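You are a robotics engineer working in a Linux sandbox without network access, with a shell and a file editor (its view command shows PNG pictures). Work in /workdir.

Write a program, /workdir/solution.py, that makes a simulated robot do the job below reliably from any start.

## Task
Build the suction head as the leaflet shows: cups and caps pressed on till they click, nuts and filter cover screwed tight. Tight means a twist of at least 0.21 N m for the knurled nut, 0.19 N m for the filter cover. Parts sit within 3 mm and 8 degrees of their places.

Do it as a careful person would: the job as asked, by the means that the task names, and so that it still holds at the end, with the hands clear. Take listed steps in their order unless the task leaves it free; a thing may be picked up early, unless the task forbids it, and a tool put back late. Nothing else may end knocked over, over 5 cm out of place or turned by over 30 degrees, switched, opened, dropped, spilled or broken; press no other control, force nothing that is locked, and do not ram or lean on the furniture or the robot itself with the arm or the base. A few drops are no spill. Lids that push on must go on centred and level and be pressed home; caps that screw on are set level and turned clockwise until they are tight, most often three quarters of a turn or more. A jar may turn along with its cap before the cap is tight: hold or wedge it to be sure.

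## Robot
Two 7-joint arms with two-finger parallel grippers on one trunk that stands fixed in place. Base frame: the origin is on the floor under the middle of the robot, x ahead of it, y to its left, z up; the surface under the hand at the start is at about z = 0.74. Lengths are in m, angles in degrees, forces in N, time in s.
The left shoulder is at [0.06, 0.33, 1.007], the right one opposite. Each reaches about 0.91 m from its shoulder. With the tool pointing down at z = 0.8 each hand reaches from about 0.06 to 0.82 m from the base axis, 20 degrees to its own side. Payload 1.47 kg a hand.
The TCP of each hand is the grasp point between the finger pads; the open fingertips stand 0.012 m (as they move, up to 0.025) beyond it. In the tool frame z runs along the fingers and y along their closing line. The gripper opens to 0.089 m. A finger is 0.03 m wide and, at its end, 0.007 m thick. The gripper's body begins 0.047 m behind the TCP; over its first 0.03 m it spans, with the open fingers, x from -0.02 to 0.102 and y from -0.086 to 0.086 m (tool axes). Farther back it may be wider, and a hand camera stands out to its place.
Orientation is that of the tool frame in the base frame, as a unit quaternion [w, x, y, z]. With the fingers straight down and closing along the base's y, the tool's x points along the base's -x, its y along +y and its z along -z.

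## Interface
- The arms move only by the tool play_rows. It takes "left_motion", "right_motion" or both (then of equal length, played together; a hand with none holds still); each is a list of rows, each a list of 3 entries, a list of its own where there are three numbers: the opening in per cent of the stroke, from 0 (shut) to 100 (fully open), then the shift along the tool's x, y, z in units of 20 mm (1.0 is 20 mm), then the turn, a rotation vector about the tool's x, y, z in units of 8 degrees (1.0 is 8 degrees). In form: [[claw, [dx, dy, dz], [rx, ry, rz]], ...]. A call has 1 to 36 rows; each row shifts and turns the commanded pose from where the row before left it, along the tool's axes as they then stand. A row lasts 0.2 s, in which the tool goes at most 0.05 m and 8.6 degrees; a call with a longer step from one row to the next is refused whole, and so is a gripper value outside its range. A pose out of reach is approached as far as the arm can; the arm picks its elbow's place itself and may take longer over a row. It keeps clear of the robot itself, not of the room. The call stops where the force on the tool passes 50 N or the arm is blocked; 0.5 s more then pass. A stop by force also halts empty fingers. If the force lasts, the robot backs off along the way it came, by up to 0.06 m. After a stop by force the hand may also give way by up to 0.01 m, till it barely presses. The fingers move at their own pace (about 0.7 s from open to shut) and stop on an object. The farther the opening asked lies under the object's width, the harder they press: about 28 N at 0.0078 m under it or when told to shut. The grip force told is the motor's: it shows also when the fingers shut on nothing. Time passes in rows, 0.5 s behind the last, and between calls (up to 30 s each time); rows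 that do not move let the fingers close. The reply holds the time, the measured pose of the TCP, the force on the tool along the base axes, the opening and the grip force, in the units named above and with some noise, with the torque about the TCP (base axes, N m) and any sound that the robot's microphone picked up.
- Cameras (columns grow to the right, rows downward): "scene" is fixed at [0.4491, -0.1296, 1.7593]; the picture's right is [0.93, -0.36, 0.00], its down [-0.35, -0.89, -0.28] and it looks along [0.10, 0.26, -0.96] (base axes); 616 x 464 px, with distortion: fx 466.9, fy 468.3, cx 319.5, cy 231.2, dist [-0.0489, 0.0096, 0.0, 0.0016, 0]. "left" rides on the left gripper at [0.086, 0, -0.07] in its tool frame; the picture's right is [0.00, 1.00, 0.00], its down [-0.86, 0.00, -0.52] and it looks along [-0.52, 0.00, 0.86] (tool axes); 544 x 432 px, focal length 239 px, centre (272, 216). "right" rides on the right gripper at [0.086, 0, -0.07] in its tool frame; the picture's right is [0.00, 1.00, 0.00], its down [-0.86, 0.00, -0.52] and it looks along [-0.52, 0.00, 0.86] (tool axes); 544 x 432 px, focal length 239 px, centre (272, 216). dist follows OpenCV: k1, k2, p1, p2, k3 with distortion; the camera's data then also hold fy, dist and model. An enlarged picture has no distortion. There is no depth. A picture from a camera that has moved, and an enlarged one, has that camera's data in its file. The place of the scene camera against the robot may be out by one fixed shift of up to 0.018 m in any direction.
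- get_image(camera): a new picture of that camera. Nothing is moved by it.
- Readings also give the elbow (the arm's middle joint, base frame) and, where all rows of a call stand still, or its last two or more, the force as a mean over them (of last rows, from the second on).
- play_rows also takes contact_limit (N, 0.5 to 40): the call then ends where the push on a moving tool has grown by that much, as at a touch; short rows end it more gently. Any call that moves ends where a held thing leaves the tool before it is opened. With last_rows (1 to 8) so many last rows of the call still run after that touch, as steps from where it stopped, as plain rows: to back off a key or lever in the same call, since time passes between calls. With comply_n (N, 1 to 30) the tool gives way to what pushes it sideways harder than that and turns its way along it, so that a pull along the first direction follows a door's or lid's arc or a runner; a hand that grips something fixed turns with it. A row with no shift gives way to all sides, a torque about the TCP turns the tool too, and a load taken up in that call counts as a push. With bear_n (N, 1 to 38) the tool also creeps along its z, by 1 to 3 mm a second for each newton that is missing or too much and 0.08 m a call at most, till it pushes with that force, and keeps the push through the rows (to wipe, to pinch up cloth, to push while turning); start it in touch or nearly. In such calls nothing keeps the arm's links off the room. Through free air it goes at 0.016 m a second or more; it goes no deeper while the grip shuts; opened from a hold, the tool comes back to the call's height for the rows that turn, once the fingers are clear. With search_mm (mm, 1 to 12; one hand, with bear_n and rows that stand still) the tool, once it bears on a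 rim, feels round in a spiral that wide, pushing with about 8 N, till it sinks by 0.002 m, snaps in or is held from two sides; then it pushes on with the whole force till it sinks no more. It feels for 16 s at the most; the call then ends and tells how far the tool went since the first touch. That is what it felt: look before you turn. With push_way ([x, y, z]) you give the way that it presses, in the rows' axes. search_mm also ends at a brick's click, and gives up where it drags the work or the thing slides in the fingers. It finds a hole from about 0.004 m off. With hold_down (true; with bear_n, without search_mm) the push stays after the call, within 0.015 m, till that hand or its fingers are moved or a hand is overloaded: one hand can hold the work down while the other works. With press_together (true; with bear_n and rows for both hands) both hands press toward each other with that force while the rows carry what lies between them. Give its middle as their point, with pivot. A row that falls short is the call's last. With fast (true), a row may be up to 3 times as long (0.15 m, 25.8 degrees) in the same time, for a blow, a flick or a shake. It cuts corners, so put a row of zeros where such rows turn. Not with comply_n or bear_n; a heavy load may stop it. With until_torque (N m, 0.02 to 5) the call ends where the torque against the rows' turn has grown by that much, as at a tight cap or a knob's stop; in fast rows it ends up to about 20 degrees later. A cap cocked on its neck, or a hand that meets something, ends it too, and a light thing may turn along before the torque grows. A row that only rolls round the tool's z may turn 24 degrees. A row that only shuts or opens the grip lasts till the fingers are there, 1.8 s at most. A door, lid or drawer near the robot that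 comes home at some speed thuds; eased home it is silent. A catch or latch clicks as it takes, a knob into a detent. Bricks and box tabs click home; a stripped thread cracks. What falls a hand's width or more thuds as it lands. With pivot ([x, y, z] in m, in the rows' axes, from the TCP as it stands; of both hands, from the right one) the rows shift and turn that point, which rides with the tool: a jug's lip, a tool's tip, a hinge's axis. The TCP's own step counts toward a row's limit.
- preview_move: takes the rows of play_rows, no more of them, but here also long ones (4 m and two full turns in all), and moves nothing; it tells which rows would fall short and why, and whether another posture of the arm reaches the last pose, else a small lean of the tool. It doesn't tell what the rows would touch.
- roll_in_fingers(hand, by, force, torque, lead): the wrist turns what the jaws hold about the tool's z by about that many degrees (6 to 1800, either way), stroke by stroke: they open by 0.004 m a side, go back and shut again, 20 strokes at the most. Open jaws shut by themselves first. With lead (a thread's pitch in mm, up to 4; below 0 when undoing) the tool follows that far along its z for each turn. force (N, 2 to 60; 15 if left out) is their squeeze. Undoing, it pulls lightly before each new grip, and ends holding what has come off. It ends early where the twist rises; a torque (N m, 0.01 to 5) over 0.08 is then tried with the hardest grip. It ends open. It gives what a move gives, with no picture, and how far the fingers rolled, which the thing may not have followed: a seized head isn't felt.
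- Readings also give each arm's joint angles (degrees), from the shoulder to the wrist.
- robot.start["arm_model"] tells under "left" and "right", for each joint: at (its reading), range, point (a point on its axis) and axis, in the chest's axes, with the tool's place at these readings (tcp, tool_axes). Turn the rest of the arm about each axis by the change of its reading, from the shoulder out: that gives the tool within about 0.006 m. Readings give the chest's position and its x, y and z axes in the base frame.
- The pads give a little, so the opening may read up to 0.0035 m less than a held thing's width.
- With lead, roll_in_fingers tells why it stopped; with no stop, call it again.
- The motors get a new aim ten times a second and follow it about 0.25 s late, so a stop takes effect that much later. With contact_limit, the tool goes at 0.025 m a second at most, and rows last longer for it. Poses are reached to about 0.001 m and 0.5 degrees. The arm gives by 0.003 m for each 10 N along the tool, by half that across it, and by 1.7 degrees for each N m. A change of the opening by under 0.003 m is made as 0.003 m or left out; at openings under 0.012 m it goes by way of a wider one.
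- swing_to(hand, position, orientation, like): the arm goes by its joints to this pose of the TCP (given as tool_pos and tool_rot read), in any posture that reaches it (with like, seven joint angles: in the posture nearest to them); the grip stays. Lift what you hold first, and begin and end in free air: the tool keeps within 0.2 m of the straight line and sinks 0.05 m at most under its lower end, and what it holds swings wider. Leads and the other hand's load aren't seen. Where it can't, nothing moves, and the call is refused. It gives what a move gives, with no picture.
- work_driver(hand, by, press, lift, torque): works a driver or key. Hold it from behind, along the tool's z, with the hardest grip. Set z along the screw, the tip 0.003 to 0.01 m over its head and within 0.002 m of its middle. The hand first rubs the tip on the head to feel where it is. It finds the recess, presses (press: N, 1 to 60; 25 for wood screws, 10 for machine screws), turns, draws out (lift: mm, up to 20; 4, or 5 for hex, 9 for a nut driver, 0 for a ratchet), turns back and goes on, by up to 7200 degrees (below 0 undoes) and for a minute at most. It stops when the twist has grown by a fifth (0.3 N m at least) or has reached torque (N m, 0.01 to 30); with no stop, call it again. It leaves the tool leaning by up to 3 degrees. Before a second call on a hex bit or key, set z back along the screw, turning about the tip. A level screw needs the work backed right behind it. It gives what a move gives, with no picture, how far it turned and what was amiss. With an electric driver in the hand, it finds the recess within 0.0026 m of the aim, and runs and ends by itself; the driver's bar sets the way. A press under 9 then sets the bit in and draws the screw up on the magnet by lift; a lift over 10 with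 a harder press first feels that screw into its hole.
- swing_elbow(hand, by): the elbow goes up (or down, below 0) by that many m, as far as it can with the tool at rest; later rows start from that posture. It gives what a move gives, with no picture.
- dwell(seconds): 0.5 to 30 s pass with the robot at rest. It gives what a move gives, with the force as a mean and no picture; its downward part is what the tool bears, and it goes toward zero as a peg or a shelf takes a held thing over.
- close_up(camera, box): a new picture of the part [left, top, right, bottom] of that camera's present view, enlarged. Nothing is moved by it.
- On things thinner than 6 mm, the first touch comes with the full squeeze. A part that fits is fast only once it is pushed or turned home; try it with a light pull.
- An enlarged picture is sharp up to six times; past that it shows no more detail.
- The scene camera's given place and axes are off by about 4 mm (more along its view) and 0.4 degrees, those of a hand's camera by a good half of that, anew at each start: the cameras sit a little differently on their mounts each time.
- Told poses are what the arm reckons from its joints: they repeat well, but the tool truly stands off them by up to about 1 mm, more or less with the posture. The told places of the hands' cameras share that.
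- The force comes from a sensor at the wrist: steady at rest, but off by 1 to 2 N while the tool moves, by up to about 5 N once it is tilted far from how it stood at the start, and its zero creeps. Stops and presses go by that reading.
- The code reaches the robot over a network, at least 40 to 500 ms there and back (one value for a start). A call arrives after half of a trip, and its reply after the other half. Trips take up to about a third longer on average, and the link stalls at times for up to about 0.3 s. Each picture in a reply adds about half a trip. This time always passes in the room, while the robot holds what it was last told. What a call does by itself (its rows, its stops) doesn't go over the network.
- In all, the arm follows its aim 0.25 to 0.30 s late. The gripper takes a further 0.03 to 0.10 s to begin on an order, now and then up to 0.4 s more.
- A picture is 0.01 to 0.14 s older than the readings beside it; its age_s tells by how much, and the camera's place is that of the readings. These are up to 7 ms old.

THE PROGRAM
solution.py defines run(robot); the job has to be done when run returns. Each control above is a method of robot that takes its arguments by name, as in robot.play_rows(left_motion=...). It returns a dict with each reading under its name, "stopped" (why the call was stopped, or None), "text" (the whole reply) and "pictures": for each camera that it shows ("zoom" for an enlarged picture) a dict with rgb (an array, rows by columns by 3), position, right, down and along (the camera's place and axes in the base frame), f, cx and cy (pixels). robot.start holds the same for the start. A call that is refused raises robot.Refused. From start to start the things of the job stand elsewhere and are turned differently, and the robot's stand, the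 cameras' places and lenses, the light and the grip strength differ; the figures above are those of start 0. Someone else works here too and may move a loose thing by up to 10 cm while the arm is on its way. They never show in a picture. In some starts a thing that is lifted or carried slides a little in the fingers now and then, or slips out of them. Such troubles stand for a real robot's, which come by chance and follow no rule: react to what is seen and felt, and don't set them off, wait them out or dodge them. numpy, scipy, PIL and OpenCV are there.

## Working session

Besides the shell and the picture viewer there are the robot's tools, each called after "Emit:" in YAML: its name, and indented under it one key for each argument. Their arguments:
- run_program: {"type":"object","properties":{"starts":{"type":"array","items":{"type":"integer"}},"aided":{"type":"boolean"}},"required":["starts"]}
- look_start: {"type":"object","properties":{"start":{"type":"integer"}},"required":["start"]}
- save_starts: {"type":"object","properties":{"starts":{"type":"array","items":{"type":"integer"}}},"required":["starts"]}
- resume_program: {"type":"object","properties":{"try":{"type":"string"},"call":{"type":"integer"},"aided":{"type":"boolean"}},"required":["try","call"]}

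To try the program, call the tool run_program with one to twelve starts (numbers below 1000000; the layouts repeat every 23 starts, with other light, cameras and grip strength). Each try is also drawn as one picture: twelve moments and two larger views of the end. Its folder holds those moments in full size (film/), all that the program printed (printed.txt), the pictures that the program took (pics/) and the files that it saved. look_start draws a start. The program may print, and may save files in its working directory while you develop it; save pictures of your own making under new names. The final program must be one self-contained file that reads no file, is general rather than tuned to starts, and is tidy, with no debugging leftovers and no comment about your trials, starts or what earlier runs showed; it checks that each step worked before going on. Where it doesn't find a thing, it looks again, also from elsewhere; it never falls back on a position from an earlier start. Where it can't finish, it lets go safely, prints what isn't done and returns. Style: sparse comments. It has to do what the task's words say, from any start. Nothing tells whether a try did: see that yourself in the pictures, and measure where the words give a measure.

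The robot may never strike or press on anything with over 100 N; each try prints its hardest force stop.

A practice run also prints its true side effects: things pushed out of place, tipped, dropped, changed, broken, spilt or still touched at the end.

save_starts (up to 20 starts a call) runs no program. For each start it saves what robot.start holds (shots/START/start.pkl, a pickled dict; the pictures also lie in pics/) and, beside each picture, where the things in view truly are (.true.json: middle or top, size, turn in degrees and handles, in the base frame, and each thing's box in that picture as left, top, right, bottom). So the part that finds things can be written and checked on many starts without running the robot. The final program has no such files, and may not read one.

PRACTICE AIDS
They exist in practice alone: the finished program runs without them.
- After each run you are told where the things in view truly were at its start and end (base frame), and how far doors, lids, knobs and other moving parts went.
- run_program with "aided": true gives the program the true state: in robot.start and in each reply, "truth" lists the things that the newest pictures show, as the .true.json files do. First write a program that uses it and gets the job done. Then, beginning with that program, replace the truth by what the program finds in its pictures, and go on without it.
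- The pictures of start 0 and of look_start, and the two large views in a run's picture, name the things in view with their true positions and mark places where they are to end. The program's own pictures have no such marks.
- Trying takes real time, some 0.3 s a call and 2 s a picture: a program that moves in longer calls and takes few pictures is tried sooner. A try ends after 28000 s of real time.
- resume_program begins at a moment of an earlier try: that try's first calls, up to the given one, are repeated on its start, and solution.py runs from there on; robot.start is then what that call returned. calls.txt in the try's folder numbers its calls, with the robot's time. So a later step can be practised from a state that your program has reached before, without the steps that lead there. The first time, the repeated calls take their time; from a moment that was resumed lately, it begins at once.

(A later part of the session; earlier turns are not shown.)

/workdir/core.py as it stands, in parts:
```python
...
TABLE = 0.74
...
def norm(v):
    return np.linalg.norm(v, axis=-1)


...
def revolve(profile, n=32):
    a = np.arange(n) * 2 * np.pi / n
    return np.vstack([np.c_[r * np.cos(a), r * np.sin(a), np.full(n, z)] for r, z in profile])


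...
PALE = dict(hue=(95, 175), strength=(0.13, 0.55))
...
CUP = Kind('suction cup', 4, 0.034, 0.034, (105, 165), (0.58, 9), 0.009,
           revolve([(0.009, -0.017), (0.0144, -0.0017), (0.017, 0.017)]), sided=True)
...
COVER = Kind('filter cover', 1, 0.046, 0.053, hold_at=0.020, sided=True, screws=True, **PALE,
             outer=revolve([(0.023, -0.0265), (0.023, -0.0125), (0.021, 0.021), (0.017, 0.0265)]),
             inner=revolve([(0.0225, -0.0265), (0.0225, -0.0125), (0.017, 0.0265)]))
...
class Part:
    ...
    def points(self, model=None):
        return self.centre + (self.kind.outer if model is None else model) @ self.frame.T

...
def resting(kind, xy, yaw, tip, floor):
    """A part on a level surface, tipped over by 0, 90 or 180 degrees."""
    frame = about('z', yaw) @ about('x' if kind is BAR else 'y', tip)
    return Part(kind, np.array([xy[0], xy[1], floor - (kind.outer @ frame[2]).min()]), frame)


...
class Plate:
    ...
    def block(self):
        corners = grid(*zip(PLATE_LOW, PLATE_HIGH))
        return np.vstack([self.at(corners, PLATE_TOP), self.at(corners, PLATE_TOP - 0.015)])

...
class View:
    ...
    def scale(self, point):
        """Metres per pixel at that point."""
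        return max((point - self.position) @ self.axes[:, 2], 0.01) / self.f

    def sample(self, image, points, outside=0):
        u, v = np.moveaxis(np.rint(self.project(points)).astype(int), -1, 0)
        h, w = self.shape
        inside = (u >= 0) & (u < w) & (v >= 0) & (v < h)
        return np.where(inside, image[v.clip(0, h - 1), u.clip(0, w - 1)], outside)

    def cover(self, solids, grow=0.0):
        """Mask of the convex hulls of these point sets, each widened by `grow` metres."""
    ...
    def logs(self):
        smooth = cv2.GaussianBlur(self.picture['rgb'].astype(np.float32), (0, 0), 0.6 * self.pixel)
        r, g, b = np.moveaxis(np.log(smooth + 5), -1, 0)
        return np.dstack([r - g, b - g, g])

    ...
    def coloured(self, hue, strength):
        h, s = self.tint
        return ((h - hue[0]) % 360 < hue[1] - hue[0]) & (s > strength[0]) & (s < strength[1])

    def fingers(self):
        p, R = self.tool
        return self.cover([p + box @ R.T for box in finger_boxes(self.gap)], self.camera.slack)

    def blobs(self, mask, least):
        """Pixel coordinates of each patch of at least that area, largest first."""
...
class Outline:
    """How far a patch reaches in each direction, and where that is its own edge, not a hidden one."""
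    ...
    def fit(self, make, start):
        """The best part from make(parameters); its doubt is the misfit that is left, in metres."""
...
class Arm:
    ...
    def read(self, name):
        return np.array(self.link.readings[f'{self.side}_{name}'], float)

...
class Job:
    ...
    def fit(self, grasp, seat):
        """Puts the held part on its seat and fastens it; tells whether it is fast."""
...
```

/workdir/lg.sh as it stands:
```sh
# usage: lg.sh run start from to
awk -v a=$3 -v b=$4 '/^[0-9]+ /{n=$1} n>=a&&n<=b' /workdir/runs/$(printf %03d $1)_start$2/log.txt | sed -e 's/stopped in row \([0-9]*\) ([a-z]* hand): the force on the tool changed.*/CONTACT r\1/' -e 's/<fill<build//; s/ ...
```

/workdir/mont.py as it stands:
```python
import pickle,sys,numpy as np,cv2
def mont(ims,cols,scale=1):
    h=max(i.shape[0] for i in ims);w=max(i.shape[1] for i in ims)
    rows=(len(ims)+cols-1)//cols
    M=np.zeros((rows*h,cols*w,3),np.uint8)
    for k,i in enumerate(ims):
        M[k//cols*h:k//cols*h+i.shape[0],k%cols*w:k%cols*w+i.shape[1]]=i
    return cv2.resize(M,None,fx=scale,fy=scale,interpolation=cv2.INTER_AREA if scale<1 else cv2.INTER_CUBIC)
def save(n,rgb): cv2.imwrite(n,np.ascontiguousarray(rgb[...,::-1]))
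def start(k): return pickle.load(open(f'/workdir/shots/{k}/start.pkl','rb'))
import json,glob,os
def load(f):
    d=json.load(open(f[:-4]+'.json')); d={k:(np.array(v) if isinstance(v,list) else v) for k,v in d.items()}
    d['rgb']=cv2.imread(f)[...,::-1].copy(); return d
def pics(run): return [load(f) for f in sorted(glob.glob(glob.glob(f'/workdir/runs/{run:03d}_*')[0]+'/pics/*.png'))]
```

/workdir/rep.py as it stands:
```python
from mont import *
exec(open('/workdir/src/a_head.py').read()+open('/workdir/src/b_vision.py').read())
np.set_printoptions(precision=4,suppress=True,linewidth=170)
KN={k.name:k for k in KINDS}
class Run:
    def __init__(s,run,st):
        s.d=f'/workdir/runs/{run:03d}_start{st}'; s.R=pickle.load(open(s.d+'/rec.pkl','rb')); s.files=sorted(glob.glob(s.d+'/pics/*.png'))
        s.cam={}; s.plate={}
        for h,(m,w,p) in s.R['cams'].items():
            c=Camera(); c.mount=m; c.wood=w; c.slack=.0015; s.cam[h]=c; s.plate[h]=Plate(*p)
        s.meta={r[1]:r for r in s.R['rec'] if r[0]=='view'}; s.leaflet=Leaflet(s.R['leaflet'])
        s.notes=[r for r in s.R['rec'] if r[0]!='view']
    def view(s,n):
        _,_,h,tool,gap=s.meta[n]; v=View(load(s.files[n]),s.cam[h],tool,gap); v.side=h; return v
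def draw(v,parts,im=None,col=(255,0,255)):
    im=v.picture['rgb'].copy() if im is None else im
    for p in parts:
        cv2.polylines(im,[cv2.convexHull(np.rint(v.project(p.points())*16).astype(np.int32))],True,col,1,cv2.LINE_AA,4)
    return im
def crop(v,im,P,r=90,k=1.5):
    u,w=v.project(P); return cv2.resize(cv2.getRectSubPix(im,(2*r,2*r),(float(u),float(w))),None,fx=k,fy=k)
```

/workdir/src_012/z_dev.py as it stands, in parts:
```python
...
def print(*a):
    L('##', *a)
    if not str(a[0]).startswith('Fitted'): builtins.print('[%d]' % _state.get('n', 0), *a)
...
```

```bash
cd /workdir && for s in 104 105 106 107 108 109 110 111; do echo "== $s"; awk '/plan .*cup/{c=1} /plan .*(filter|cover)/{c=0} c&&/grip<take/{g=$0} c&&/lift<take/{match(g,/ g [0-9.]+ [0-9.]+/); a=substr(g,RSTART,RLENGTH); match($0,/ g [0-9.]+ [0-9.]+/); b=substr($0,RSTART,RLENGTH); printf "%s[%s ->%s%s] ", $1,a,b,(index($0,"left the")?" LEFT":"")}' runs/013_start$s/log.txt; echo; done; grep -h "left the t" runs/013_start*/log.txt | cut -c1-60,100-260; sh lg.sh 13 109 52 66 150
```

```text
== 104
354[ g 0.0277 4.2 -> g 0.0277 4.1] 385[ g 0.0281 3.7 -> g 0.0281 3.4] 417[ g 0.0281 4.5 -> g 0.0281 4.2] 444[ g 0.0281 5.1 -> g 0.0281 5.5] 471[ g 0.0285 4.7 -> g 0.0285 5.9] 501[ g 0.0285 4.0 -> g 0.0285 4.7] 
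== 105
346[ g 0.0252 22.7 -> g 0.0292 13.1 LEFT] 363[ g 0.0279 4.9 -> g 0.0279 4.7] 396[ g 0.0279 4.8 -> g 0.0279 5.1] 434[ g 0.0279 5.6 -> g 0.0279 5.4] 451[ g 0.0241 19.4 -> g 0.0272 3.5 LEFT] 484[ g 0.0286 7.2 -> g 0.0272 4.5] 499[ g 0.0272 4.0 -> g 0.0272 5.1] 
== 106
321[ g 0.0276 5.0 -> g 0.0276 5.6] 362[ g 0.0271 4.7 -> g 0.0271 5.0] 391[ g 0.0271 6.1 -> g 0.0276 5.7 LEFT] 410[ g 0.0271 5.0 -> g 0.0268 4.5] 436[ g 0.0276 5.2 -> g 0.0276 5.2] 451[ g 0.0276 5.1 -> g 0.0276 5.2] 
== 107
354[ g 0.0277 6.2 -> g 0.0277 5.0] 405[ g 0.0236 19.5 -> g 0.027 7.8 LEFT] 428[ g 0.0277 4.0 -> g 0.0277 3.8] 460[ g 0.0277 3.5 -> g 0.0277 4.5] 503[ g 0.0281 5.3 -> g 0.0277 4.7] 
== 108
365[ g 0.0277 5.7 -> g 0.0277 5.6] 397[ g 0.0277 5.6 -> g 0.0277 5.2] 425[ g 0.0277 5.9 -> g 0.0277 5.6] 465[ g 0.0249 20.7 -> g 0.0277 8.3 LEFT] 
== 109
376[ g 0.0283 4.4 -> g 0.0283 4.5] 404[ g 0.0283 4.7 -> g 0.0283 4.3] 430[ g 0.028 4.2 -> g 0.028 4.1] 461[ g 0.0276 4.7 -> g 0.0276 4.3] 
== 110
346[ g 0.0281 4.0 -> g 0.0281 3.4] 379[ g 0.0283 4.9 -> g 0.0281 5.3] 406[ g 0.0281 4.8 -> g 0.0281 4.6] 431[ g 0.0276 3.8 -> g 0.0276 3.7] 
== 111
340[ g 0.0284 4.2 -> g 0.0284 3.9] 373[ g 0.0279 5.0 -> g 0.0275 4.8] 408[ g 0.0279 5.3 -> g 0.0279 5.0] 435[ g 0.0275 3.9 -> g 0.0275 4.4] 
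446 t963 r play<move<retreat<travel [ 0.6013 -0.2436  0.9793.1  ['heard: thud, thud', 'stopped in row 9 (right hand): the held thing left the tool; the commanded pose is now the measured one']
346 t777 r play<move<lift<take [ 0.73   -0.2634  0.8041] F [  ['stopped in row 2 (right hand): the held thing left the tool; the commanded pose is now the measured one']
347 t779 r swing<travel<insert<fit [0.6297 0.0359 0.8762] F [31, 48, 2, 62, -2, 70, 4] ['stopped (right hand): the held thing left the tool; the commanded pose is now the measured one']
404 t855 r play<bear<insert<fit [0.5687 0.0343 0.8143] F [-0the right tool went since the first touch: [-0.0022, -0.0015, -0.0225]', 'stopped in row 6 (right hand): the held thing left the tool; the commanded pose is now 
451 t921 r play<move<lift<take [ 0.4246 -0.0052  0.7944] F ['stopped in row 2 (right hand): the held thing left the tool; the commanded pose is now the measured one']
483 t966 r play<grip<take<fill [ 0.5543 -0.2414  0.7743] F [['stopped in row 1 (right hand): the held thing left the tool; the commanded pose is now the measured one']
332 t772 l play<bear<insert<fit [0.63   0.0856 0.8174] F [0.he left tool went since the first touch: [-0.0015, 0.001, -0.0194]', 'stopped in row 6 (left hand): the held thing left the tool; the commanded pose is now the m
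391 t850 r play<move<lift<take [ 0.7645 -0.3523  0.8144] F ['stopped in row 3 (right hand): the held thing left the tool; the commanded pose is now the measured one']
405 t817 r play<move<lift<take [ 0.5903 -0.3138  0.7954] F [['stopped in row 2 (right hand): the held thing left the tool; the commanded pose is now the measured one']
406 t818 r play<move<go<travel [ 0.5907 -0.3136  0.8561] F ['stopped in row 3 (right hand): the held thing left the tool; the commanded pose is now the measured one']
468 t894 r play<bear<insert<fit [ 0.6297 -0.0849  0.8234] F ['the right tool went since the first touch: [-0.0017, -0.0003, -0.0128]', 'stopped in row 6 (right hand): the held thing left the tool; the commanded pose is no
465 t938 l play<move<lift<take [0.431  0.0259 0.7897] F [0.1stopped in row 1 (left hand): the held thing left the tool; the commanded pose is now the measured one']
61 t91 l swing<travel<insert<fit [ 0.4801 -0.0597  0.8526] F, 27, -1, 101, 1, 53, 81] ['heard: thud', 'stopped (left hand): the held thing left the tool; the commanded pose is now the measured one']
52 t78 l swing<travel<approach [ 0.413 -0.0772 0.8273] F [0.5, 0.2, 0.1] Tz 0.01 g 0.0889 0.0 [50, 23, 0, 111, 0, 46, 165] 
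53 t79 r look<approach [ 0.3001 -0.6001 1.0198] F [0.0, 0.2, 0.2] Tz -0.01 g 0.0889 0.1 [-49, -23, 1, 130, 0, 72, -48] 
54 l look<approach pic 19
 seen in 19 bar [ 0.4122 -0.0776 0.748 ] up1.0 d0.4; cap [ 0.5536 -0.0316 0.7485] up0.0 d1.1; cup [ 0.5173 -0.1814 0.757 ] up1.0 d0.8 missing []
 plan ('left', 'bar [ 0.4122 -0.0776 0.748 ] up1.0 d0.4', array([ 0.4122, -0.0776, 0.767 ]), 'toolz', array([ 0., 0., -1.]), 'cost -0.5') True 0.1s
55 t82 l move<go<take [ 0.4124 -0.0772 0.7911] F [0.3, 0.1, -0.1] Tz 0.01 g 0.0357 0.0 
56 t82 l grip<take [ 0.4125 -0.0773 0.7912] F [0.3, 0.1, -0.1] Tz 0.01 g 0.0357 0.0 
57 t84 l move<feel<take [ 0.4126 -0.0774 0.7668] F [-0.1, -0.2, 0.1] Tz 0.02 g 0.0357 0.0 
58 t86 l grip<take [ 0.4125 -0.0773 0.7669] F [-0.2, -0.1, 0.1] Tz 0.02 g 0.0241 28.1 
59 t87 l move<lift<take [ 0.4126 -0.0773 0.8276] F [0.1, -0.1, -0.5] Tz 0.01 g 0.0241 28.2 
60 t88 l move<go<travel [ 0.4124 -0.0768 0.8474] F [0.5, -0.1, 0.2] Tz 0.0 g 0.0241 28.0 
61 t91 l swing<travel<insert<fit [ 0.4801 -0.0597 0.8526] F [0.6, 1.3, -0.2] Tz 0.0 g 0.0 23.0 [44, 27, -1, 101, 1, 53, 81] ['heard: thud', 'stopped (
62 t92 l grip<regain<fit [ 0.4789 -0.0618 0.8528] F [0.1, 0.0, -0.1] Tz 0.01 g 0.0339 0.1 
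63 t98 l swing<travel<regain<fit [0.6501 0.0455 0.865 ] F [-0.2, 0.1, 0.2] Tz 0.01 g 0.0339 0.0 [25, 42, 2, 73, -1, 65, -154] 
64 t99 r look<is_on<regain<fit [ 0.3 -0.6001 1.0197] F [-0.1, 0.3, 0.0] Tz -0.01 g 0.0889 0.1 [-49, -23, 1, 130, 0, 72, -48] 
65 l look<is_on<regain<fit pic 20
 share stop bar 0.00
## Setback: the stop bar slipped out of the fingers.
66 t101 l grip<recover [0.65 0.0454 0.865 ] F [-0.2, 0.2, 0.2] Tz 0.01 g 0.0889 0.1 
```

```bash
cd /workdir && python - <<'E'
from mont import *
F=sorted(glob.glob('runs/009_start23/pics/*.png')); print(len(F))
ims=[load(f)['rgb'] for f in F[3:]]
ims+=[load(sorted(glob.glob('runs/013_start106/pics/*.png'))[57])['rgb'],load(sorted(glob.glob('runs/013_start104/pics/*.png'))[63])['rgb']]
save('view/m.png',mont(ims,4,0.6))
E
```

```text
12
```

View /workdir/view/m.png

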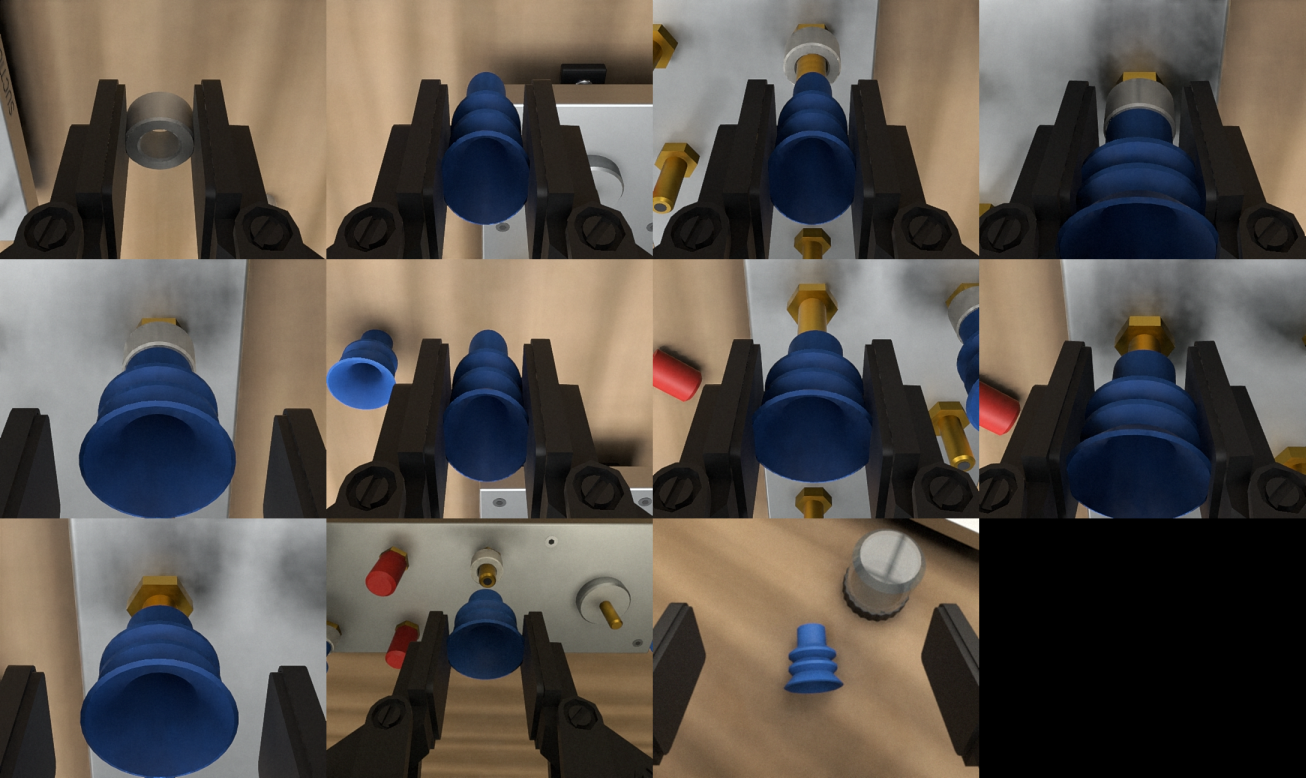

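```bash
cd /workdir && f(){ sh lg.sh 13 $1 $2 $3 140 | grep -v "look<.*F \["; echo; }; f 108 163 176; f 110 53 66; f 111 231 243; f 111 154 162; f 106 261 267;  f 106 326 336
```

```text
164 r look<approach pic 31
 seen in 31 cap [ 0.4254 -0.0995 0.7535] up-1.0 d0.3 missing []
 plan ('right', 'cap [ 0.4254 -0.0995 0.7535] up-1.0 d0.3', array([ 0.4091, -0.0831, 0.7755]), 'toolz', array([ 0.61, -0.61, -0.5 ]), 'cost 
165 t523 r move<go<take [ 0.4089 -0.0825 0.8104] F [0.3, -0.1, 0.9] Tz -0.02 g 0.0297 0.1 
166 t524 r grip<take [ 0.4088 -0.0826 0.8105] F [0.2, -0.4, 1.0] Tz 0.02 g 0.0297 0.1 
167 t526 r move<feel<take [ 0.4091 -0.0828 0.7753] F [0.3, -0.2, 0.7] Tz -0.01 g 0.0297 0.1 
168 t527 r grip<take [ 0.4091 -0.0828 0.7752] F [0.5, -0.4, 0.6] Tz 0.0 g 0.0 22.6 
169 t529 r grip<take [ 0.4091 -0.0827 0.7753] F [0.4, -0.5, 0.5] Tz 0.01 g 0.0288 0.0 
170 t530 r move<lift<take [ 0.4086 -0.0828 0.8355] F [0.3, -0.1, 0.6] Tz -0.02 g 0.0288 0.1 
## Setback: the fingers did not close on the blanking cap.
171 t531 r grip<recover [ 0.4087 -0.0825 0.8354] F [0.1, -0.2, 0.6] Tz 0.01 g 0.0888 0.1 
172 t533 r move<lift<recover [ 0.4086 -0.0833 0.9198] F [0.3, -0.5, 0.8] Tz 0.01 g 0.0888 0.1 
174 r look<recover pic 32
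 seen in 32 cap [ 0.4458 -0.1113 0.7485] up0.0 d0.6; filter [ 0.5521 -0.207 0.757 ] up1.0 d0.7; cup [ 0.7744 -0.1443 0.757 ] up1.0 d0.9; cup
 plan ('right', 'cap [ 0.4458 -0.1113 0.7485] up0.0 d0.6', array([ 0.4312, -0.1005, 0.7673]), 'toolz', array([ 0.69, -0.52, -0.5 ]), 'cost 0
175 t537 r swing<travel<approach [ 0.4315 -0.1005 0.827 ] F [0.5, -0.3, 0.7] Tz 0.01 g 0.0888 0.1 [56, 17, 0, 134, -72, 66, 149] 

54 l look<approach pic 19
 seen in 19 bar [0.4962 0.3358 0.748 ] up1.0 d0.4; cap [0.5084 0.2426 0.7485] up0.0 d0.8 missing []
 plan ('left', 'bar [0.4962 0.3358 0.748 ] up1.0 d0.4', array([0.4962, 0.3358, 0.767 ]), 'toolz', array([ 0., 0., -1.]), 'cost -0.5') True 0
55 t80 l move<go<take [0.496 0.3358 0.7914] F [0.0, -0.1, 0.6] Tz -0.01 g 0.0355 0.1 
56 t81 l grip<take [0.4957 0.3358 0.7909] F [-0.1, 0.0, 0.3] Tz 0.0 g 0.0355 0.1 
57 t83 l move<feel<take [0.4963 0.3361 0.7675] F [0.3, 0.0, 0.3] Tz 0.0 g 0.0355 0.0 
58 t84 l grip<take [0.4961 0.3361 0.7674] F [0.0, 0.0, 0.2] Tz -0.01 g 0.0 22.9 
59 t85 l grip<take [0.4961 0.3361 0.7674] F [0.3, 0.1, 0.1] Tz 0.0 g 0.036 0.1 
60 t86 l move<lift<take [0.4958 0.3357 0.8275] F [0.2, -0.1, 0.0] Tz 0.0 g 0.036 0.1 
## Setback: the fingers did not close on the stop bar.
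61 t88 l grip<recover [0.496 0.3359 0.8276] F [-0.1, 0.0, 0.2] Tz -0.01 g 0.0883 0.0 
62 t89 l move<lift<recover [0.496 0.3358 0.9194] F [0.1, 0.1, 0.2] Tz -0.02 g 0.0883 0.1 
64 l look<recover pic 20
 seen in 20 cap [0.5094 0.2415 0.7485] up0.0 d0.8; bar [0.5623 0.336 0.748 ] up1.0 d0.9; nut [0.7072 0.3092 0.7485] up1.0 d1.2; ring [0.6974
 plan ('left', 'bar [0.5623 0.336 0.748 ] up1.0 d0.9', array([0.5623, 0.336 , 0.767 ]), 'toolz', array([ 0., 0., -1.]), 'cost 0.0') True 0.1
65 t92 l swing<travel<approach [0.5626 0.3361 0.8267] F [0.1, -0.3, 0.1] Tz 0.0 g 0.0883 0.1 [0, 17, 0, 120, 0, 44, 42] 

232 l look<approach pic 38
 seen in 38 ring [0.5201 0.1026 0.746 ] up1.0 d0.2 missing []
 plan ('left', 'ring [0.5201 0.1026 0.746 ] up1.0 d0.2', array([0.5181, 0.1026, 0.7696]), 'toolz', array([ 0.21, 0. , -0.98]), 'cost 1.7') T
233 t698 l move<go<take [0.5181 0.1029 0.7898] F [0.2, 0.4, 0.1] Tz 0.0 g 0.0323 0.0 
234 t699 l grip<take [0.5181 0.1029 0.7898] F [0.2, 0.1, 0.0] Tz 0.01 g 0.0323 0.0 
235 t701 l move<feel<take [0.5183 0.1027 0.7697] F [0.3, 0.4, 0.1] Tz 0.0 g 0.0323 0.1 
236 t702 l grip<take [0.5182 0.1026 0.7698] F [0.0, 0.1, 0.1] Tz 0.02 g 0.0 22.7 
237 t704 l grip<take [0.5182 0.1026 0.7698] F [0.0, 0.2, -0.1] Tz 0.01 g 0.0319 0.2 
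238 t706 l move<lift<take [0.5177 0.1024 0.8292] F [0.2, 0.0, -0.1] Tz 0.01 g 0.0319 0.1 
## Setback: the fingers did not close on the spacer ring.
239 t707 l grip<recover [0.5185 0.1027 0.83 ] F [0.3, 0.0, -0.4] Tz 0.02 g 0.0889 0.0 
240 t709 l move<lift<recover [0.5176 0.1028 0.9199] F [0.0, -0.1, 0.0] Tz 0.02 g 0.0889 0.0 
242 l look<recover pic 39
 seen in 39 ring [0.5204 0.193 0.746 ] up1.0 d0.6; ring [0.5959 0.2972 0.746 ] up1.0 d0.2; ring [0.7904 0.1768 0.746 ] up1.0 d0.7; ring [0.6
243 t717 l swing<travel<overview<search [0.4903 0.0999 1.0203] F [0.6, 0.4, 0.0] Tz 0.0 g 0.0889 0.1 [30, -7, 1, 120, -8, 56, 35] 

154 t559 l swing<travel<insert<fit [0.63 0.0239 0.8637] F [0.7, 0.5, 0.2] Tz 0.01 g 0.0167 28.3 [28, 41, 1, 76, -1, 63, 14] 
156 l look<has_slid<insert<fit pic 31
 slide blanking cap 0.0
157 t563 l move<go<insert [0.6302 0.0247 0.8458] F [0.7, -0.1, -0.2] Tz 0.0 g 0.0167 28.2 
158 t565 l move<feel<insert [0.6302 0.0245 0.839 ] F [0.2, 0.3, 0.7] Tz 0.01 g 0.0167 27.9 ['CONTACT r5
159 t566 l move<feel<insert [0.6301 0.0245 0.8389] F [0.1, 0.2, 1.0] Tz 0.01 g 0.0167 27.9 ['CONTACT r3
## The blanking cap has not found its seat; feeling for it.
160 t574 l bear<insert<fit [0.6289 0.0253 0.8195] F [1.3, -0.9, 0.9] Tz 0.01 g 0.0167 28.2 ['the left tool went since the first touch: [-0.0
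161 t575 l grip<press<fit [0.6289 0.0252 0.8195] F [1.8, -1.2, 1.0] Tz 0.01 g 0.0167 28.3 
162 t576 l move<push_home<press [0.6292 0.0251 0.8193] F [-0.3, 0.3, 4.8] Tz 0.01 g 0.0167 28.0 

262 r look<has_slid<insert<fit pic 41
263 t665 r move<go<insert [0.5671 0.0848 0.8411] F [-0.1, 0.3, 0.2] Tz -0.03 g 0.0196 27.4 
264 t666 r move<feel<insert [0.5669 0.0846 0.8338] F [-0.1, -0.1, 0.8] Tz -0.02 g 0.0196 28.2 ['CONTACT r4
265 t668 r move<feel<insert [0.5669 0.0846 0.8336] F [-0.3, -0.1, 0.1] Tz -0.02 g 0.0196 27.8 ['CONTACT r3
## The spacer ring has not found its seat; feeling for it.
266 t677 r bear<insert<fit [0.5659 0.0834 0.8136] F [0.4, 1.1, 0.6] Tz -0.02 g 0.0196 27.8 ['the right tool went since the first touch: [-0.
267 t678 r grip<let_go<fit [0.5659 0.0833 0.8135] F [0.1, 0.5, 0.2] Tz -0.02 g 0.0295 0.0 

326 t760 l move<go<insert [0.6296 0.0855 0.8455] F [-0.5, -1.1, 0.5] Tz 0.0 g 0.0276 5.3 
327 t762 l move<feel<insert [0.6306 0.0849 0.8386] F [-0.2, -1.3, 0.3] Tz 0.01 g 0.0276 5.6 ['CONTACT r5
328 t763 l move<feel<insert [0.6296 0.085 0.8378] F [-0.6, -1.2, 0.8] Tz 0.0 g 0.0276 5.8 ['CONTACT r4
329 t765 l move<feel<insert [0.6304 0.0853 0.8376] F [0.3, -1.4, 0.5] Tz 0.0 g 0.0276 5.4 ['CONTACT r4
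330 t766 l move<feel<insert [0.6296 0.085 0.8376] F [-0.3, -1.3, 0.7] Tz 0.0 g 0.0276 5.7 ['CONTACT r3
331 t768 l move<feel<insert [0.63 0.0852 0.8373] F [-0.1, -1.1, 0.4] Tz 0.0 g 0.0276 5.6 ['CONTACT r4
## The suction cup has not found its seat; feeling for it.
332 t772 l bear<insert<fit [0.63 0.0856 0.8174] F [0.4, -1.3, -0.4] Tz 0.01 g 0.026 2.5 ['the left tool went since the first touch: [-0.0015
333 t773 l grip<press<fit [0.6301 0.0855 0.8178] F [0.0, -1.1, 0.2] Tz 0.01 g 0.0288 27.0 
334 t774 l move<push_home<press [0.6301 0.0855 0.8178] F [0.1, -1.2, 0.1] Tz 0.01 g 0.0288 27.0 
335 t775 l grip<let_go<press [0.6301 0.0855 0.8178] F [0.0, -1.1, 0.2] Tz 0.01 g 0.0439 0.0 
336 t777 l move<lift<let_go [0.6299 0.0864 0.8777] F [0.0, -0.7, -0.2] Tz 0.02 g 0.0439 0.0 
```

```bash
cd /workdir && sh lg.sh 13 108 128 163 150 | grep -v "look<.*F \[" | grep "pic\|seen\|plan\|##"; for s in 105 106; do grep -B3 "cover is not where" runs/013_start$s/log.txt | grep -v "look<.*F \[" | cut -c1-120; done; python - <<'E'
from rep import *
r=Run(13,108); ims=[r.view(n).picture['rgb'] for n in (28,29,30,31)]
save('view/m.png',mont(ims,4,0.7))
E
```

```text
136 l look<is_on pic 28
## Fitted: knurled nut.
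 plan ('right', 'cap [ 0.4831 -0.1433 0.7485] up0.0 d1.0', array([ 0.4867, -0.1573, 0.771 ]), 'toolz', array([-0.13, 0.48, -0.87]), 'cost 1.5') False 
140 r look<approach pic 29
 seen in 29 cap [ 0.4841 -0.1444 0.7485] up0.0 d0.3; cup [0.4321 0.0244 0.757 ] up1.0 d0.9 missing []
 plan ('right', 'cap [ 0.4841 -0.1444 0.7485] up0.0 d0.3', array([ 0.4879, -0.1584, 0.771 ]), 'toolz', array([-0.13, 0.48, -0.87]), 'cost 0.5') False 
 plan ('right', 'cap [ 0.4252 -0.0997 0.7535] up1.0 d10.0', array([ 0.4252, -0.0997, 0.775 ]), 'toolz', array([ 0., 0., -1.]), 'cost 0.1') True 0.1s
159 r look<approach pic 30
 seen in 30 cap [ 0.425 -0.0999 0.7535] up-1.0 d0.2 missing []
 plan ('right', 'cap [ 0.425 -0.0999 0.7535] up-1.0 d0.2', array([ 0.4086, -0.0835, 0.7755]), 'toolz', array([ 0.61, -0.61, -0.5 ]), 'cost 0.1') False
588 r look<approach<fill<build pic 82
  seen in 82  missing ['filter cover']
## The filter cover is not where it was; looking again.
491 r look<approach<fill<build pic 68
  seen in 68 ring [ 0.599  -0.1587  0.746 ] up1.0 d1.5 missing ['filter cover']
## The filter cover is not where it was; looking again.
--
497 r look<approach<fill<build pic 70
  seen in 70  missing ['filter cover']
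## The filter cover is not where it was; looking again.
--
561 r look<approach<fill<build pic 82
  seen in 82 cover [ 0.5981 -0.2703  0.7665] up1.0 d0.6 missing []
## The filter cover is not where it was; looking again.
```

View /workdir/view/m.png

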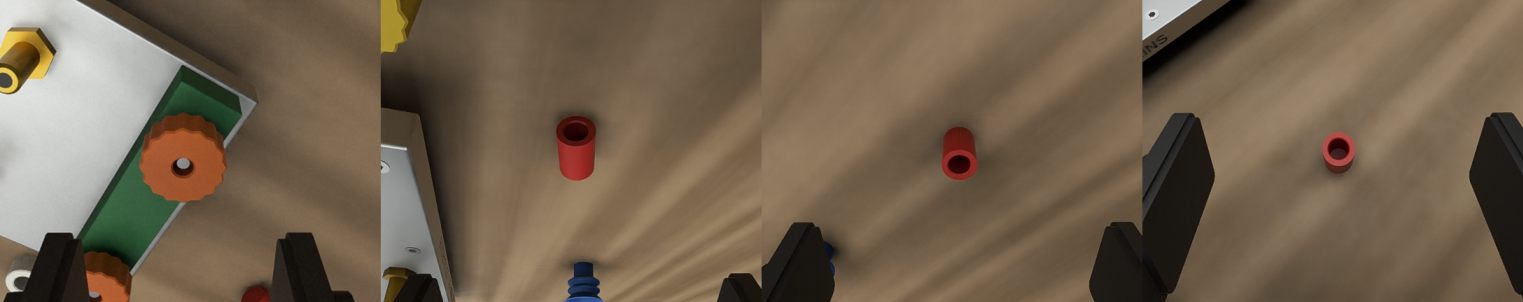

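```bash
cd /workdir && python - <<'E'
from rep import *
ims=[]
for st,n in ((105,82),(106,68),(106,70),(106,82),(107,73),(108,76)):
    r=Run(13,st); v=r.view(n); m=v.coloured(**PALE)&~v.fingers(); d=v.logs[...,2]<v.camera.wood[2]-0.8
    ims+=[v.picture['rgb'],np.dstack([m*255,m*255,d*255]).astype(np.uint8)]
save('view/m.png',mont(ims,4,0.65))
E
sh lg.sh 13 106 484 500 140 | grep -v "look<.*F \["
```

```text
484 t982 r grip<let_go<fit [ 0.6002 -0.1149 0.8242] F [0.3, 0.1, 0.4] Tz -0.02 g 0.0329 0.0 
485 t984 r move<lift<let_go [ 0.5998 -0.1153 0.8838] F [0.2, 0.2, 0.0] Tz -0.02 g 0.0329 0.1 
487 r look<is_on pic 67
 share air filter 1.00
## Fitted: air filter.
 plan ('right', 'cover [ 0.5671 -0.3189 0.7665] up1.0 d0.8', array([ 0.5671, -0.3189, 0.785 ]), 'toolz', array([ 0., 0., -1.]), 'cost 0.0') 
488 t987 r grip<approach [ 0.6001 -0.1151 0.8842] F [0.4, 0.0, 0.2] Tz -0.02 g 0.0888 0.0 
489 t988 r swing<travel<approach [ 0.5668 -0.3191 0.8446] F [0.5, 0.1, 0.5] Tz -0.02 g 0.0888 0.1 [2, 16, -1, 118, 0, 46, 136] 
491 r look<approach pic 68
 seen in 68 ring [ 0.599 -0.1587 0.746 ] up1.0 d1.5 missing ['filter cover']
## The filter cover is not where it was; looking again.
492 t992 r move<lift<approach [ 0.567 -0.319 0.9249] F [0.6, 0.0, -0.1] Tz -0.03 g 0.0888 0.0 
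494 r look<approach pic 69
 seen in 69 cover [ 0.5669 -0.3142 0.7665] up1.0 d0.5; ring [ 0.5973 -0.1626 0.746 ] up1.0 d1.5 missing []
 plan ('right', 'cover [ 0.5669 -0.3142 0.7665] up1.0 d0.5', array([ 0.5669, -0.3142, 0.785 ]), 'toolz', array([ 0., 0., -1.]), 'cost 0.1') 
495 t995 r swing<travel<approach [ 0.5669 -0.3149 0.8447] F [0.2, 0.0, 0.5] Tz -0.02 g 0.0888 0.1 [1, 16, 1, 118, -1, 46, 107] 
497 r look<approach pic 70
 seen in 70 missing ['filter cover']
## The filter cover is not where it was; looking again.
498 t999 r move<lift<approach [ 0.5666 -0.3145 0.9246] F [0.6, 0.0, -0.2] Tz -0.01 g 0.0888 0.1 
500 r look<approach pic 71
 seen in 71 ring [ 0.5978 -0.1631 0.746 ] up1.0 d1.5 missing ['filter cover']
```

View /workdir/view/m.png

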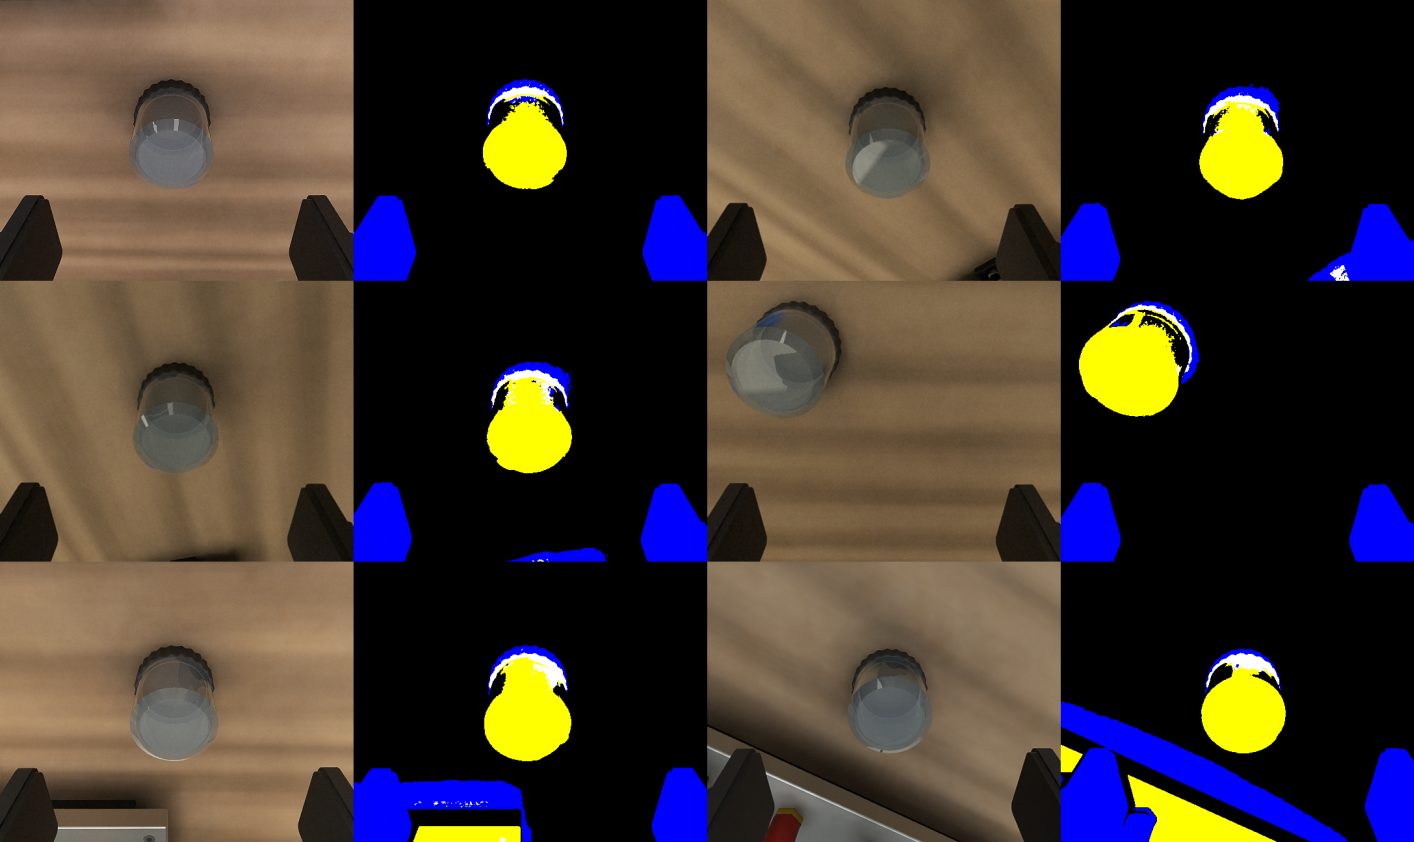

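```bash
cd /workdir && cat > covfit.py <<'E'
from rep import *
TR={104:(.49,.011),105:(.476,-.221),106:(.566,-.316),107:(.741,-.22),108:(.726,.008),109:(.816,-.05),110:(.656,-.199),111:(.492,-.084)}
D=[]
for st,xy in TR.items():
    r=Run(13,st); P=resting(COVER,xy,0,0,TABLE); k=0
    for n in sorted(r.meta):
        v=r.view(n) if (n<7 or 60<n<80) else None
        if v is None or v.gap<.08: continue
        if not v.sample(~v.fingers(),P.points(),False).all(): continue
        roi=v.cover([P.points()],.008); m=v.coloured(**PALE)&roi&~v.cover([r.plate[v.side].block()],.002)
        B=v.blobs(m,20*v.pixel**2)
        if not B or len(B[0])<.25*v.cover([P.points()]).sum(): continue
        if st==106 and n>75: continue
        v.__dict__.pop('tint',None)
        D.append((st,n,xy,Outline(v,B[0],v.fingers())))
def ev(tag):
    out=[]
    for st,n,xy,o in D:
        p=o.fit(lambda x:resting(COVER,x,0,0,TABLE),xy); t=(o.view.position-p.centre)[:2]; t/=norm(t); e=p.centre[:2]-xy
        out.append((o.view.scale(p.centre)<.0005,e@t*1e3,(t[0]*e[1]-t[1]*e[0])*1e3,p.doubt*1e3,p.doubt/(0.0005+0.6*o.view.scale(p.centre))))
    out=np.array(out)
    for s in (1,0):
        q=out[out[:,0]==s]; print(tag,'close' if s else 'far',len(q),'toward %.1f sd %.1f side sd %.1f doubt %.2f maxrel %.2f'%(q[:,1].mean(),q[:,1].std(),q[:,2].std(),q[:,3].mean(),q[:,4].max()))
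ev('now')
for zi in (-.0125,-.016,-.019):
  for rd,zd in ((.021,.021),(.021,.023)):
    COVER.outer=revolve([(0.023,-0.0265),(0.023,-0.0125),(rd,zd),(0.017,0.0265)]); COVER.inner=revolve([(0.0225,zi),(rd-.0007,zd-.001),(0.017,0.0265)]); ev((zi,rd,zd))
E
python covfit.py; python - <<'E'
from rep import *
r=Run(13,106); ims=[]
for n in (68,69,71,13,14,11):
    v=r.view(n); ims.append(crop(v,v.picture['rgb'],np.array([.598,-.161,.746]),60,3))
for n in (3,4):
    v=r.view(n); ims.append(crop(v,v.picture['rgb'],np.array([.598,.164,.746]),60,3))
save('view/m.png',mont(ims,4))
E
```

```text
now close 29 toward -2.3 sd 1.2 side sd 0.7 doubt 0.60 maxrel 6.69
now far 39 toward -2.4 sd 1.6 side sd 1.0 doubt 0.54 maxrel 2.12
(-0.0125, 0.021, 0.021) close 29 toward -0.7 sd 1.4 side sd 0.7 doubt 0.24 maxrel 4.35
(-0.0125, 0.021, 0.021) far 39 toward -1.5 sd 1.5 side sd 1.1 doubt 0.35 maxrel 1.44
(-0.0125, 0.021, 0.023) close 29 toward -0.2 sd 1.5 side sd 0.7 doubt 0.19 maxrel 4.09
(-0.0125, 0.021, 0.023) far 39 toward -0.9 sd 1.5 side sd 1.1 doubt 0.37 maxrel 1.57
(-0.016, 0.021, 0.021) close 29 toward -0.9 sd 0.8 side sd 0.7 doubt 0.25 maxrel 4.92
(-0.016, 0.021, 0.021) far 39 toward -1.6 sd 1.5 side sd 1.1 doubt 0.38 maxrel 1.61
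(-0.016, 0.021, 0.023) close 29 toward -0.4 sd 0.9 side sd 0.7 doubt 0.21 maxrel 4.72
(-0.016, 0.021, 0.023) far 39 toward -1.0 sd 1.5 side sd 1.1 doubt 0.40 maxrel 1.74
(-0.019, 0.021, 0.021) close 29 toward -1.2 sd 0.5 side sd 0.7 doubt 0.28 maxrel 5.41
(-0.019, 0.021, 0.021) far 39 toward -1.7 sd 1.5 side sd 1.1 doubt 0.41 maxrel 1.76
(-0.019, 0.021, 0.023) close 29 toward -0.8 sd 0.6 side sd 0.7 doubt 0.25 maxrel 5.22
(-0.019, 0.021, 0.023) far 39 toward -1.1 sd 1.5 side sd 1.1 doubt 0.43 maxrel 1.89
```

View /workdir/view/m.png

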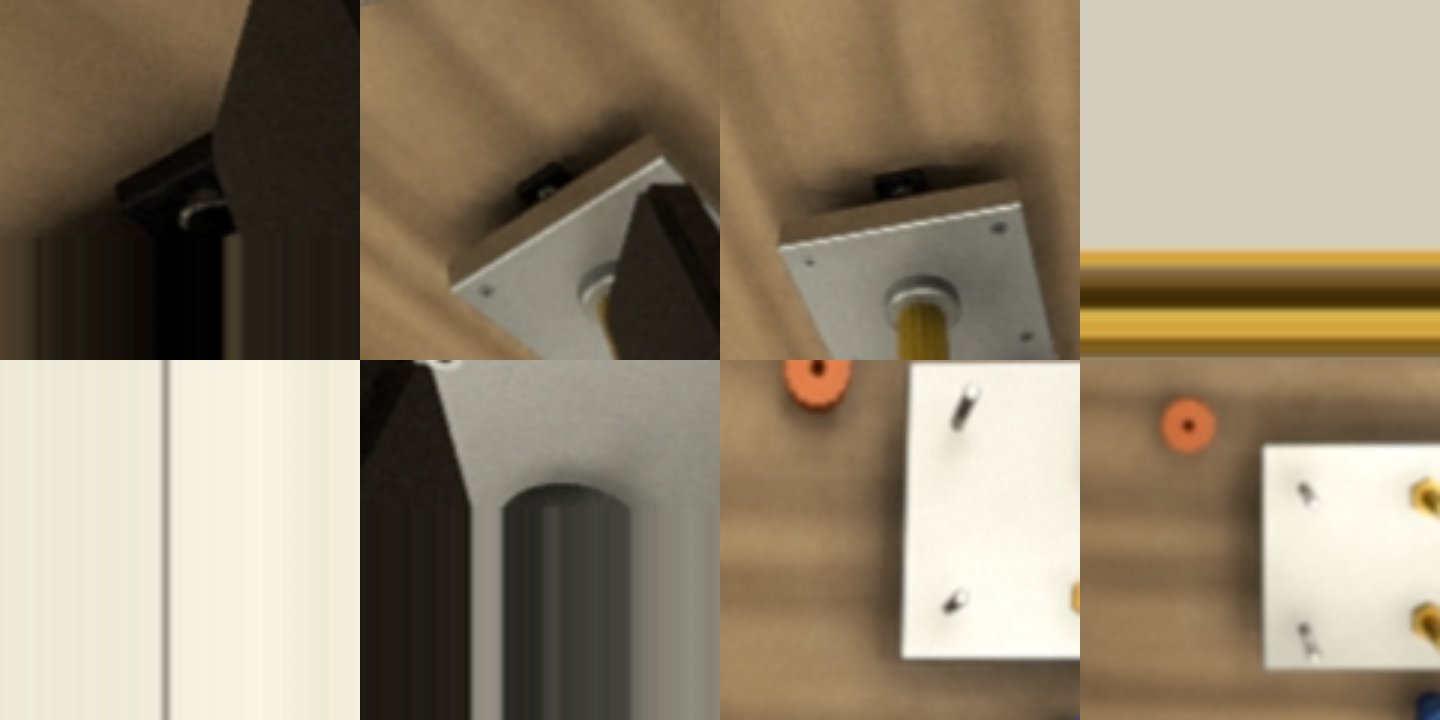

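```bash
cd /workdir && python - <<'E'
s=open('covfit.py').read()
s=s[:s.index("ev('now')")]+'''
for zi,rd,zd,ri in ((-.0145,.021,.023,.0007),(-.0145,.0212,.0235,.0004),(-.0145,.021,.0245,.0004)):
    COVER.outer=revolve([(0.023,-0.0265),(0.023,-0.0125),(rd,zd),(0.017,0.0265)]); COVER.inner=revolve([(0.0225,zi),(rd-ri,zd-ri),(0.017,0.0265)])
    out=[]
    for st,n,xy,o in D:
        p=o.fit(lambda x:resting(COVER,x,0,0,TABLE),xy); t=(o.view.position-p.centre)[:2]; t/=norm(t); e=p.centre[:2]-xy
        if o.view.scale(p.centre)<.0005: out.append('%d/%d:%.1f,%.1f d%.1f'%(st,n,e@t*1e3,(t[0]*e[1]-t[1]*e[0])*1e3,p.doubt*1e3))
    print(zi,rd,zd,'  '.join(out))
'''
exec(s)
r=Run(13,104)
for n in (62,63,64,65):
    v=r.view(n); m=v.coloured(CUP.hue,CUP.strength)&v.cover([resting(CUP,(.425,.023),30,90,TABLE).points()],.02); o=Outline(v,v.blobs(m,20)[0],v.fingers())
    for yaw in (35,215):
        xs=[]
        def mk(x): xs.append(x); return resting(CUP,x[:2],x[2],x[3],TABLE)
        p=o.fit(mk,[.425,.023,yaw,90]); print(n,xs[-1],'%.2f'%(p.doubt*1e3))
E
```

```text
-0.0145 0.021 0.023 104/63:-1.1,-0.1 d0.1  104/65:4.5,-1.0 d3.2  104/72:0.7,-0.7 d0.1  105/74:-1.6,-0.7 d0.1  105/76:-1.2,-1.1 d0.1  105/78:-1.6,-1.0 d0.1  106/68:0.0,-0.6 d0.1  106/70:0.4,-0.2 d0.1  106/74:-0.2,-0.3 d0.1  107/73:0.3,-0.1 d0.1  107/75:0.4,0.0 d0.1  107/77:0.3,0.0 d0.1  107/79:-0.3,0.2 d0.1  108/70:-1.0,-1.3 d0.1  108/72:-1.3,-1.4 d0.1  108/74:-1.3,-1.4 d0.1  108/76:-1.3,-1.3 d0.1  108/78:-1.3,-1.3 d0.1  109/72:0.2,0.6 d0.0  109/74:0.0,0.5 d0.0  109/76:0.3,0.8 d0.0  109/78:0.1,0.7 d0.0  110/67:0.4,0.8 d0.1  111/69:-0.7,-0.7 d0.2  111/71:-0.3,-0.5 d0.2  111/73:-0.0,-0.6 d0.2  111/75:-0.4,-0.8 d0.2  111/77:-0.4,-0.2 d0.2  111/79:-0.1,-0.6 d0.2
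-0.0145 0.0212 0.0235 104/63:-0.0,0.1 d0.1  104/65:5.2,-1.3 d3.0  104/72:1.1,-0.7 d0.2  105/74:-0.3,-0.7 d0.1  105/76:0.1,-1.1 d0.1  105/78:-0.7,-0.9 d0.1  106/68:0.5,-0.6 d0.2  106/70:0.9,-0.2 d0.2  106/74:0.6,-0.2 d0.2  107/73:0.8,-0.0 d0.2  107/75:0.8,0.1 d0.2  107/77:0.9,0.2 d0.2  107/79:0.3,0.4 d0.2  108/70:-0.4,-1.1 d0.1  108/72:-0.3,-1.3 d0.1  108/74:-0.3,-1.2 d0.1  108/76:-0.4,-1.3 d0.1  108/78:-0.2,-1.2 d0.1  109/72:0.3,0.6 d0.0  109/74:0.1,0.6 d0.0  109/76:0.4,0.8 d0.0  109/78:0.3,0.7 d0.0  110/67:1.0,0.8 d0.2  111/69:-0.3,-0.7 d0.4  111/71:0.2,-0.6 d0.3  111/73:0.5,-0.6 d0.3  111/75:0.2,-0.8 d0.4  111/77:0.1,-0.3 d0.3  111/79:0.6,-0.6 d0.3
-0.0145 0.021 0.0245 104/63:0.4,0.1 d0.1  104/65:5.8,-1.4 d2.9  104/72:1.5,-0.7 d0.2  105/74:0.0,-0.7 d0.1  105/76:0.2,-1.1 d0.2  105/78:-0.2,-1.0 d0.2  106/68:0.7,-0.5 d0.3  106/70:1.2,-0.2 d0.2  106/74:0.9,-0.2 d0.2  107/73:1.3,-0.0 d0.2  107/75:1.3,0.1 d0.2  107/77:1.2,0.2 d0.2  107/79:0.7,0.4 d0.2  108/70:-0.1,-1.2 d0.1  108/72:-0.1,-1.3 d0.1  108/74:-0.0,-1.3 d0.1  108/76:-0.1,-1.4 d0.1  108/78:0.0,-1.2 d0.1  109/72:0.5,0.6 d0.0  109/74:0.2,0.6 d0.0  109/76:0.6,0.8 d0.0  109/78:0.4,0.7 d0.0  110/67:1.3,0.8 d0.3  111/69:0.4,-0.7 d0.4  111/71:0.8,-0.6 d0.3  111/73:1.0,-0.6 d0.3  111/75:0.8,-0.8 d0.4  111/77:0.8,-0.3 d0.3  111/79:1.1,-0.6 d0.3
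62 [ 0.4213  0.0186 33.1598 64.1499] 2.37
62 [  0.433    0.0258 267.9059  20.7965] 0.80
63 [  0.4209   0.0223   6.4656 153.0744] 2.43
63 [  0.4269   0.0244 214.0372  78.3409] 0.25
64 [  0.4211   0.023    5.0318 153.1205] 2.40
64 [  0.4274   0.025  214.2533  74.1949] 0.52
65 [  0.4265   0.0239  34.3968 -83.1555] 0.18
65 [  0.4265   0.0239 214.397   83.1554] 0.18
```

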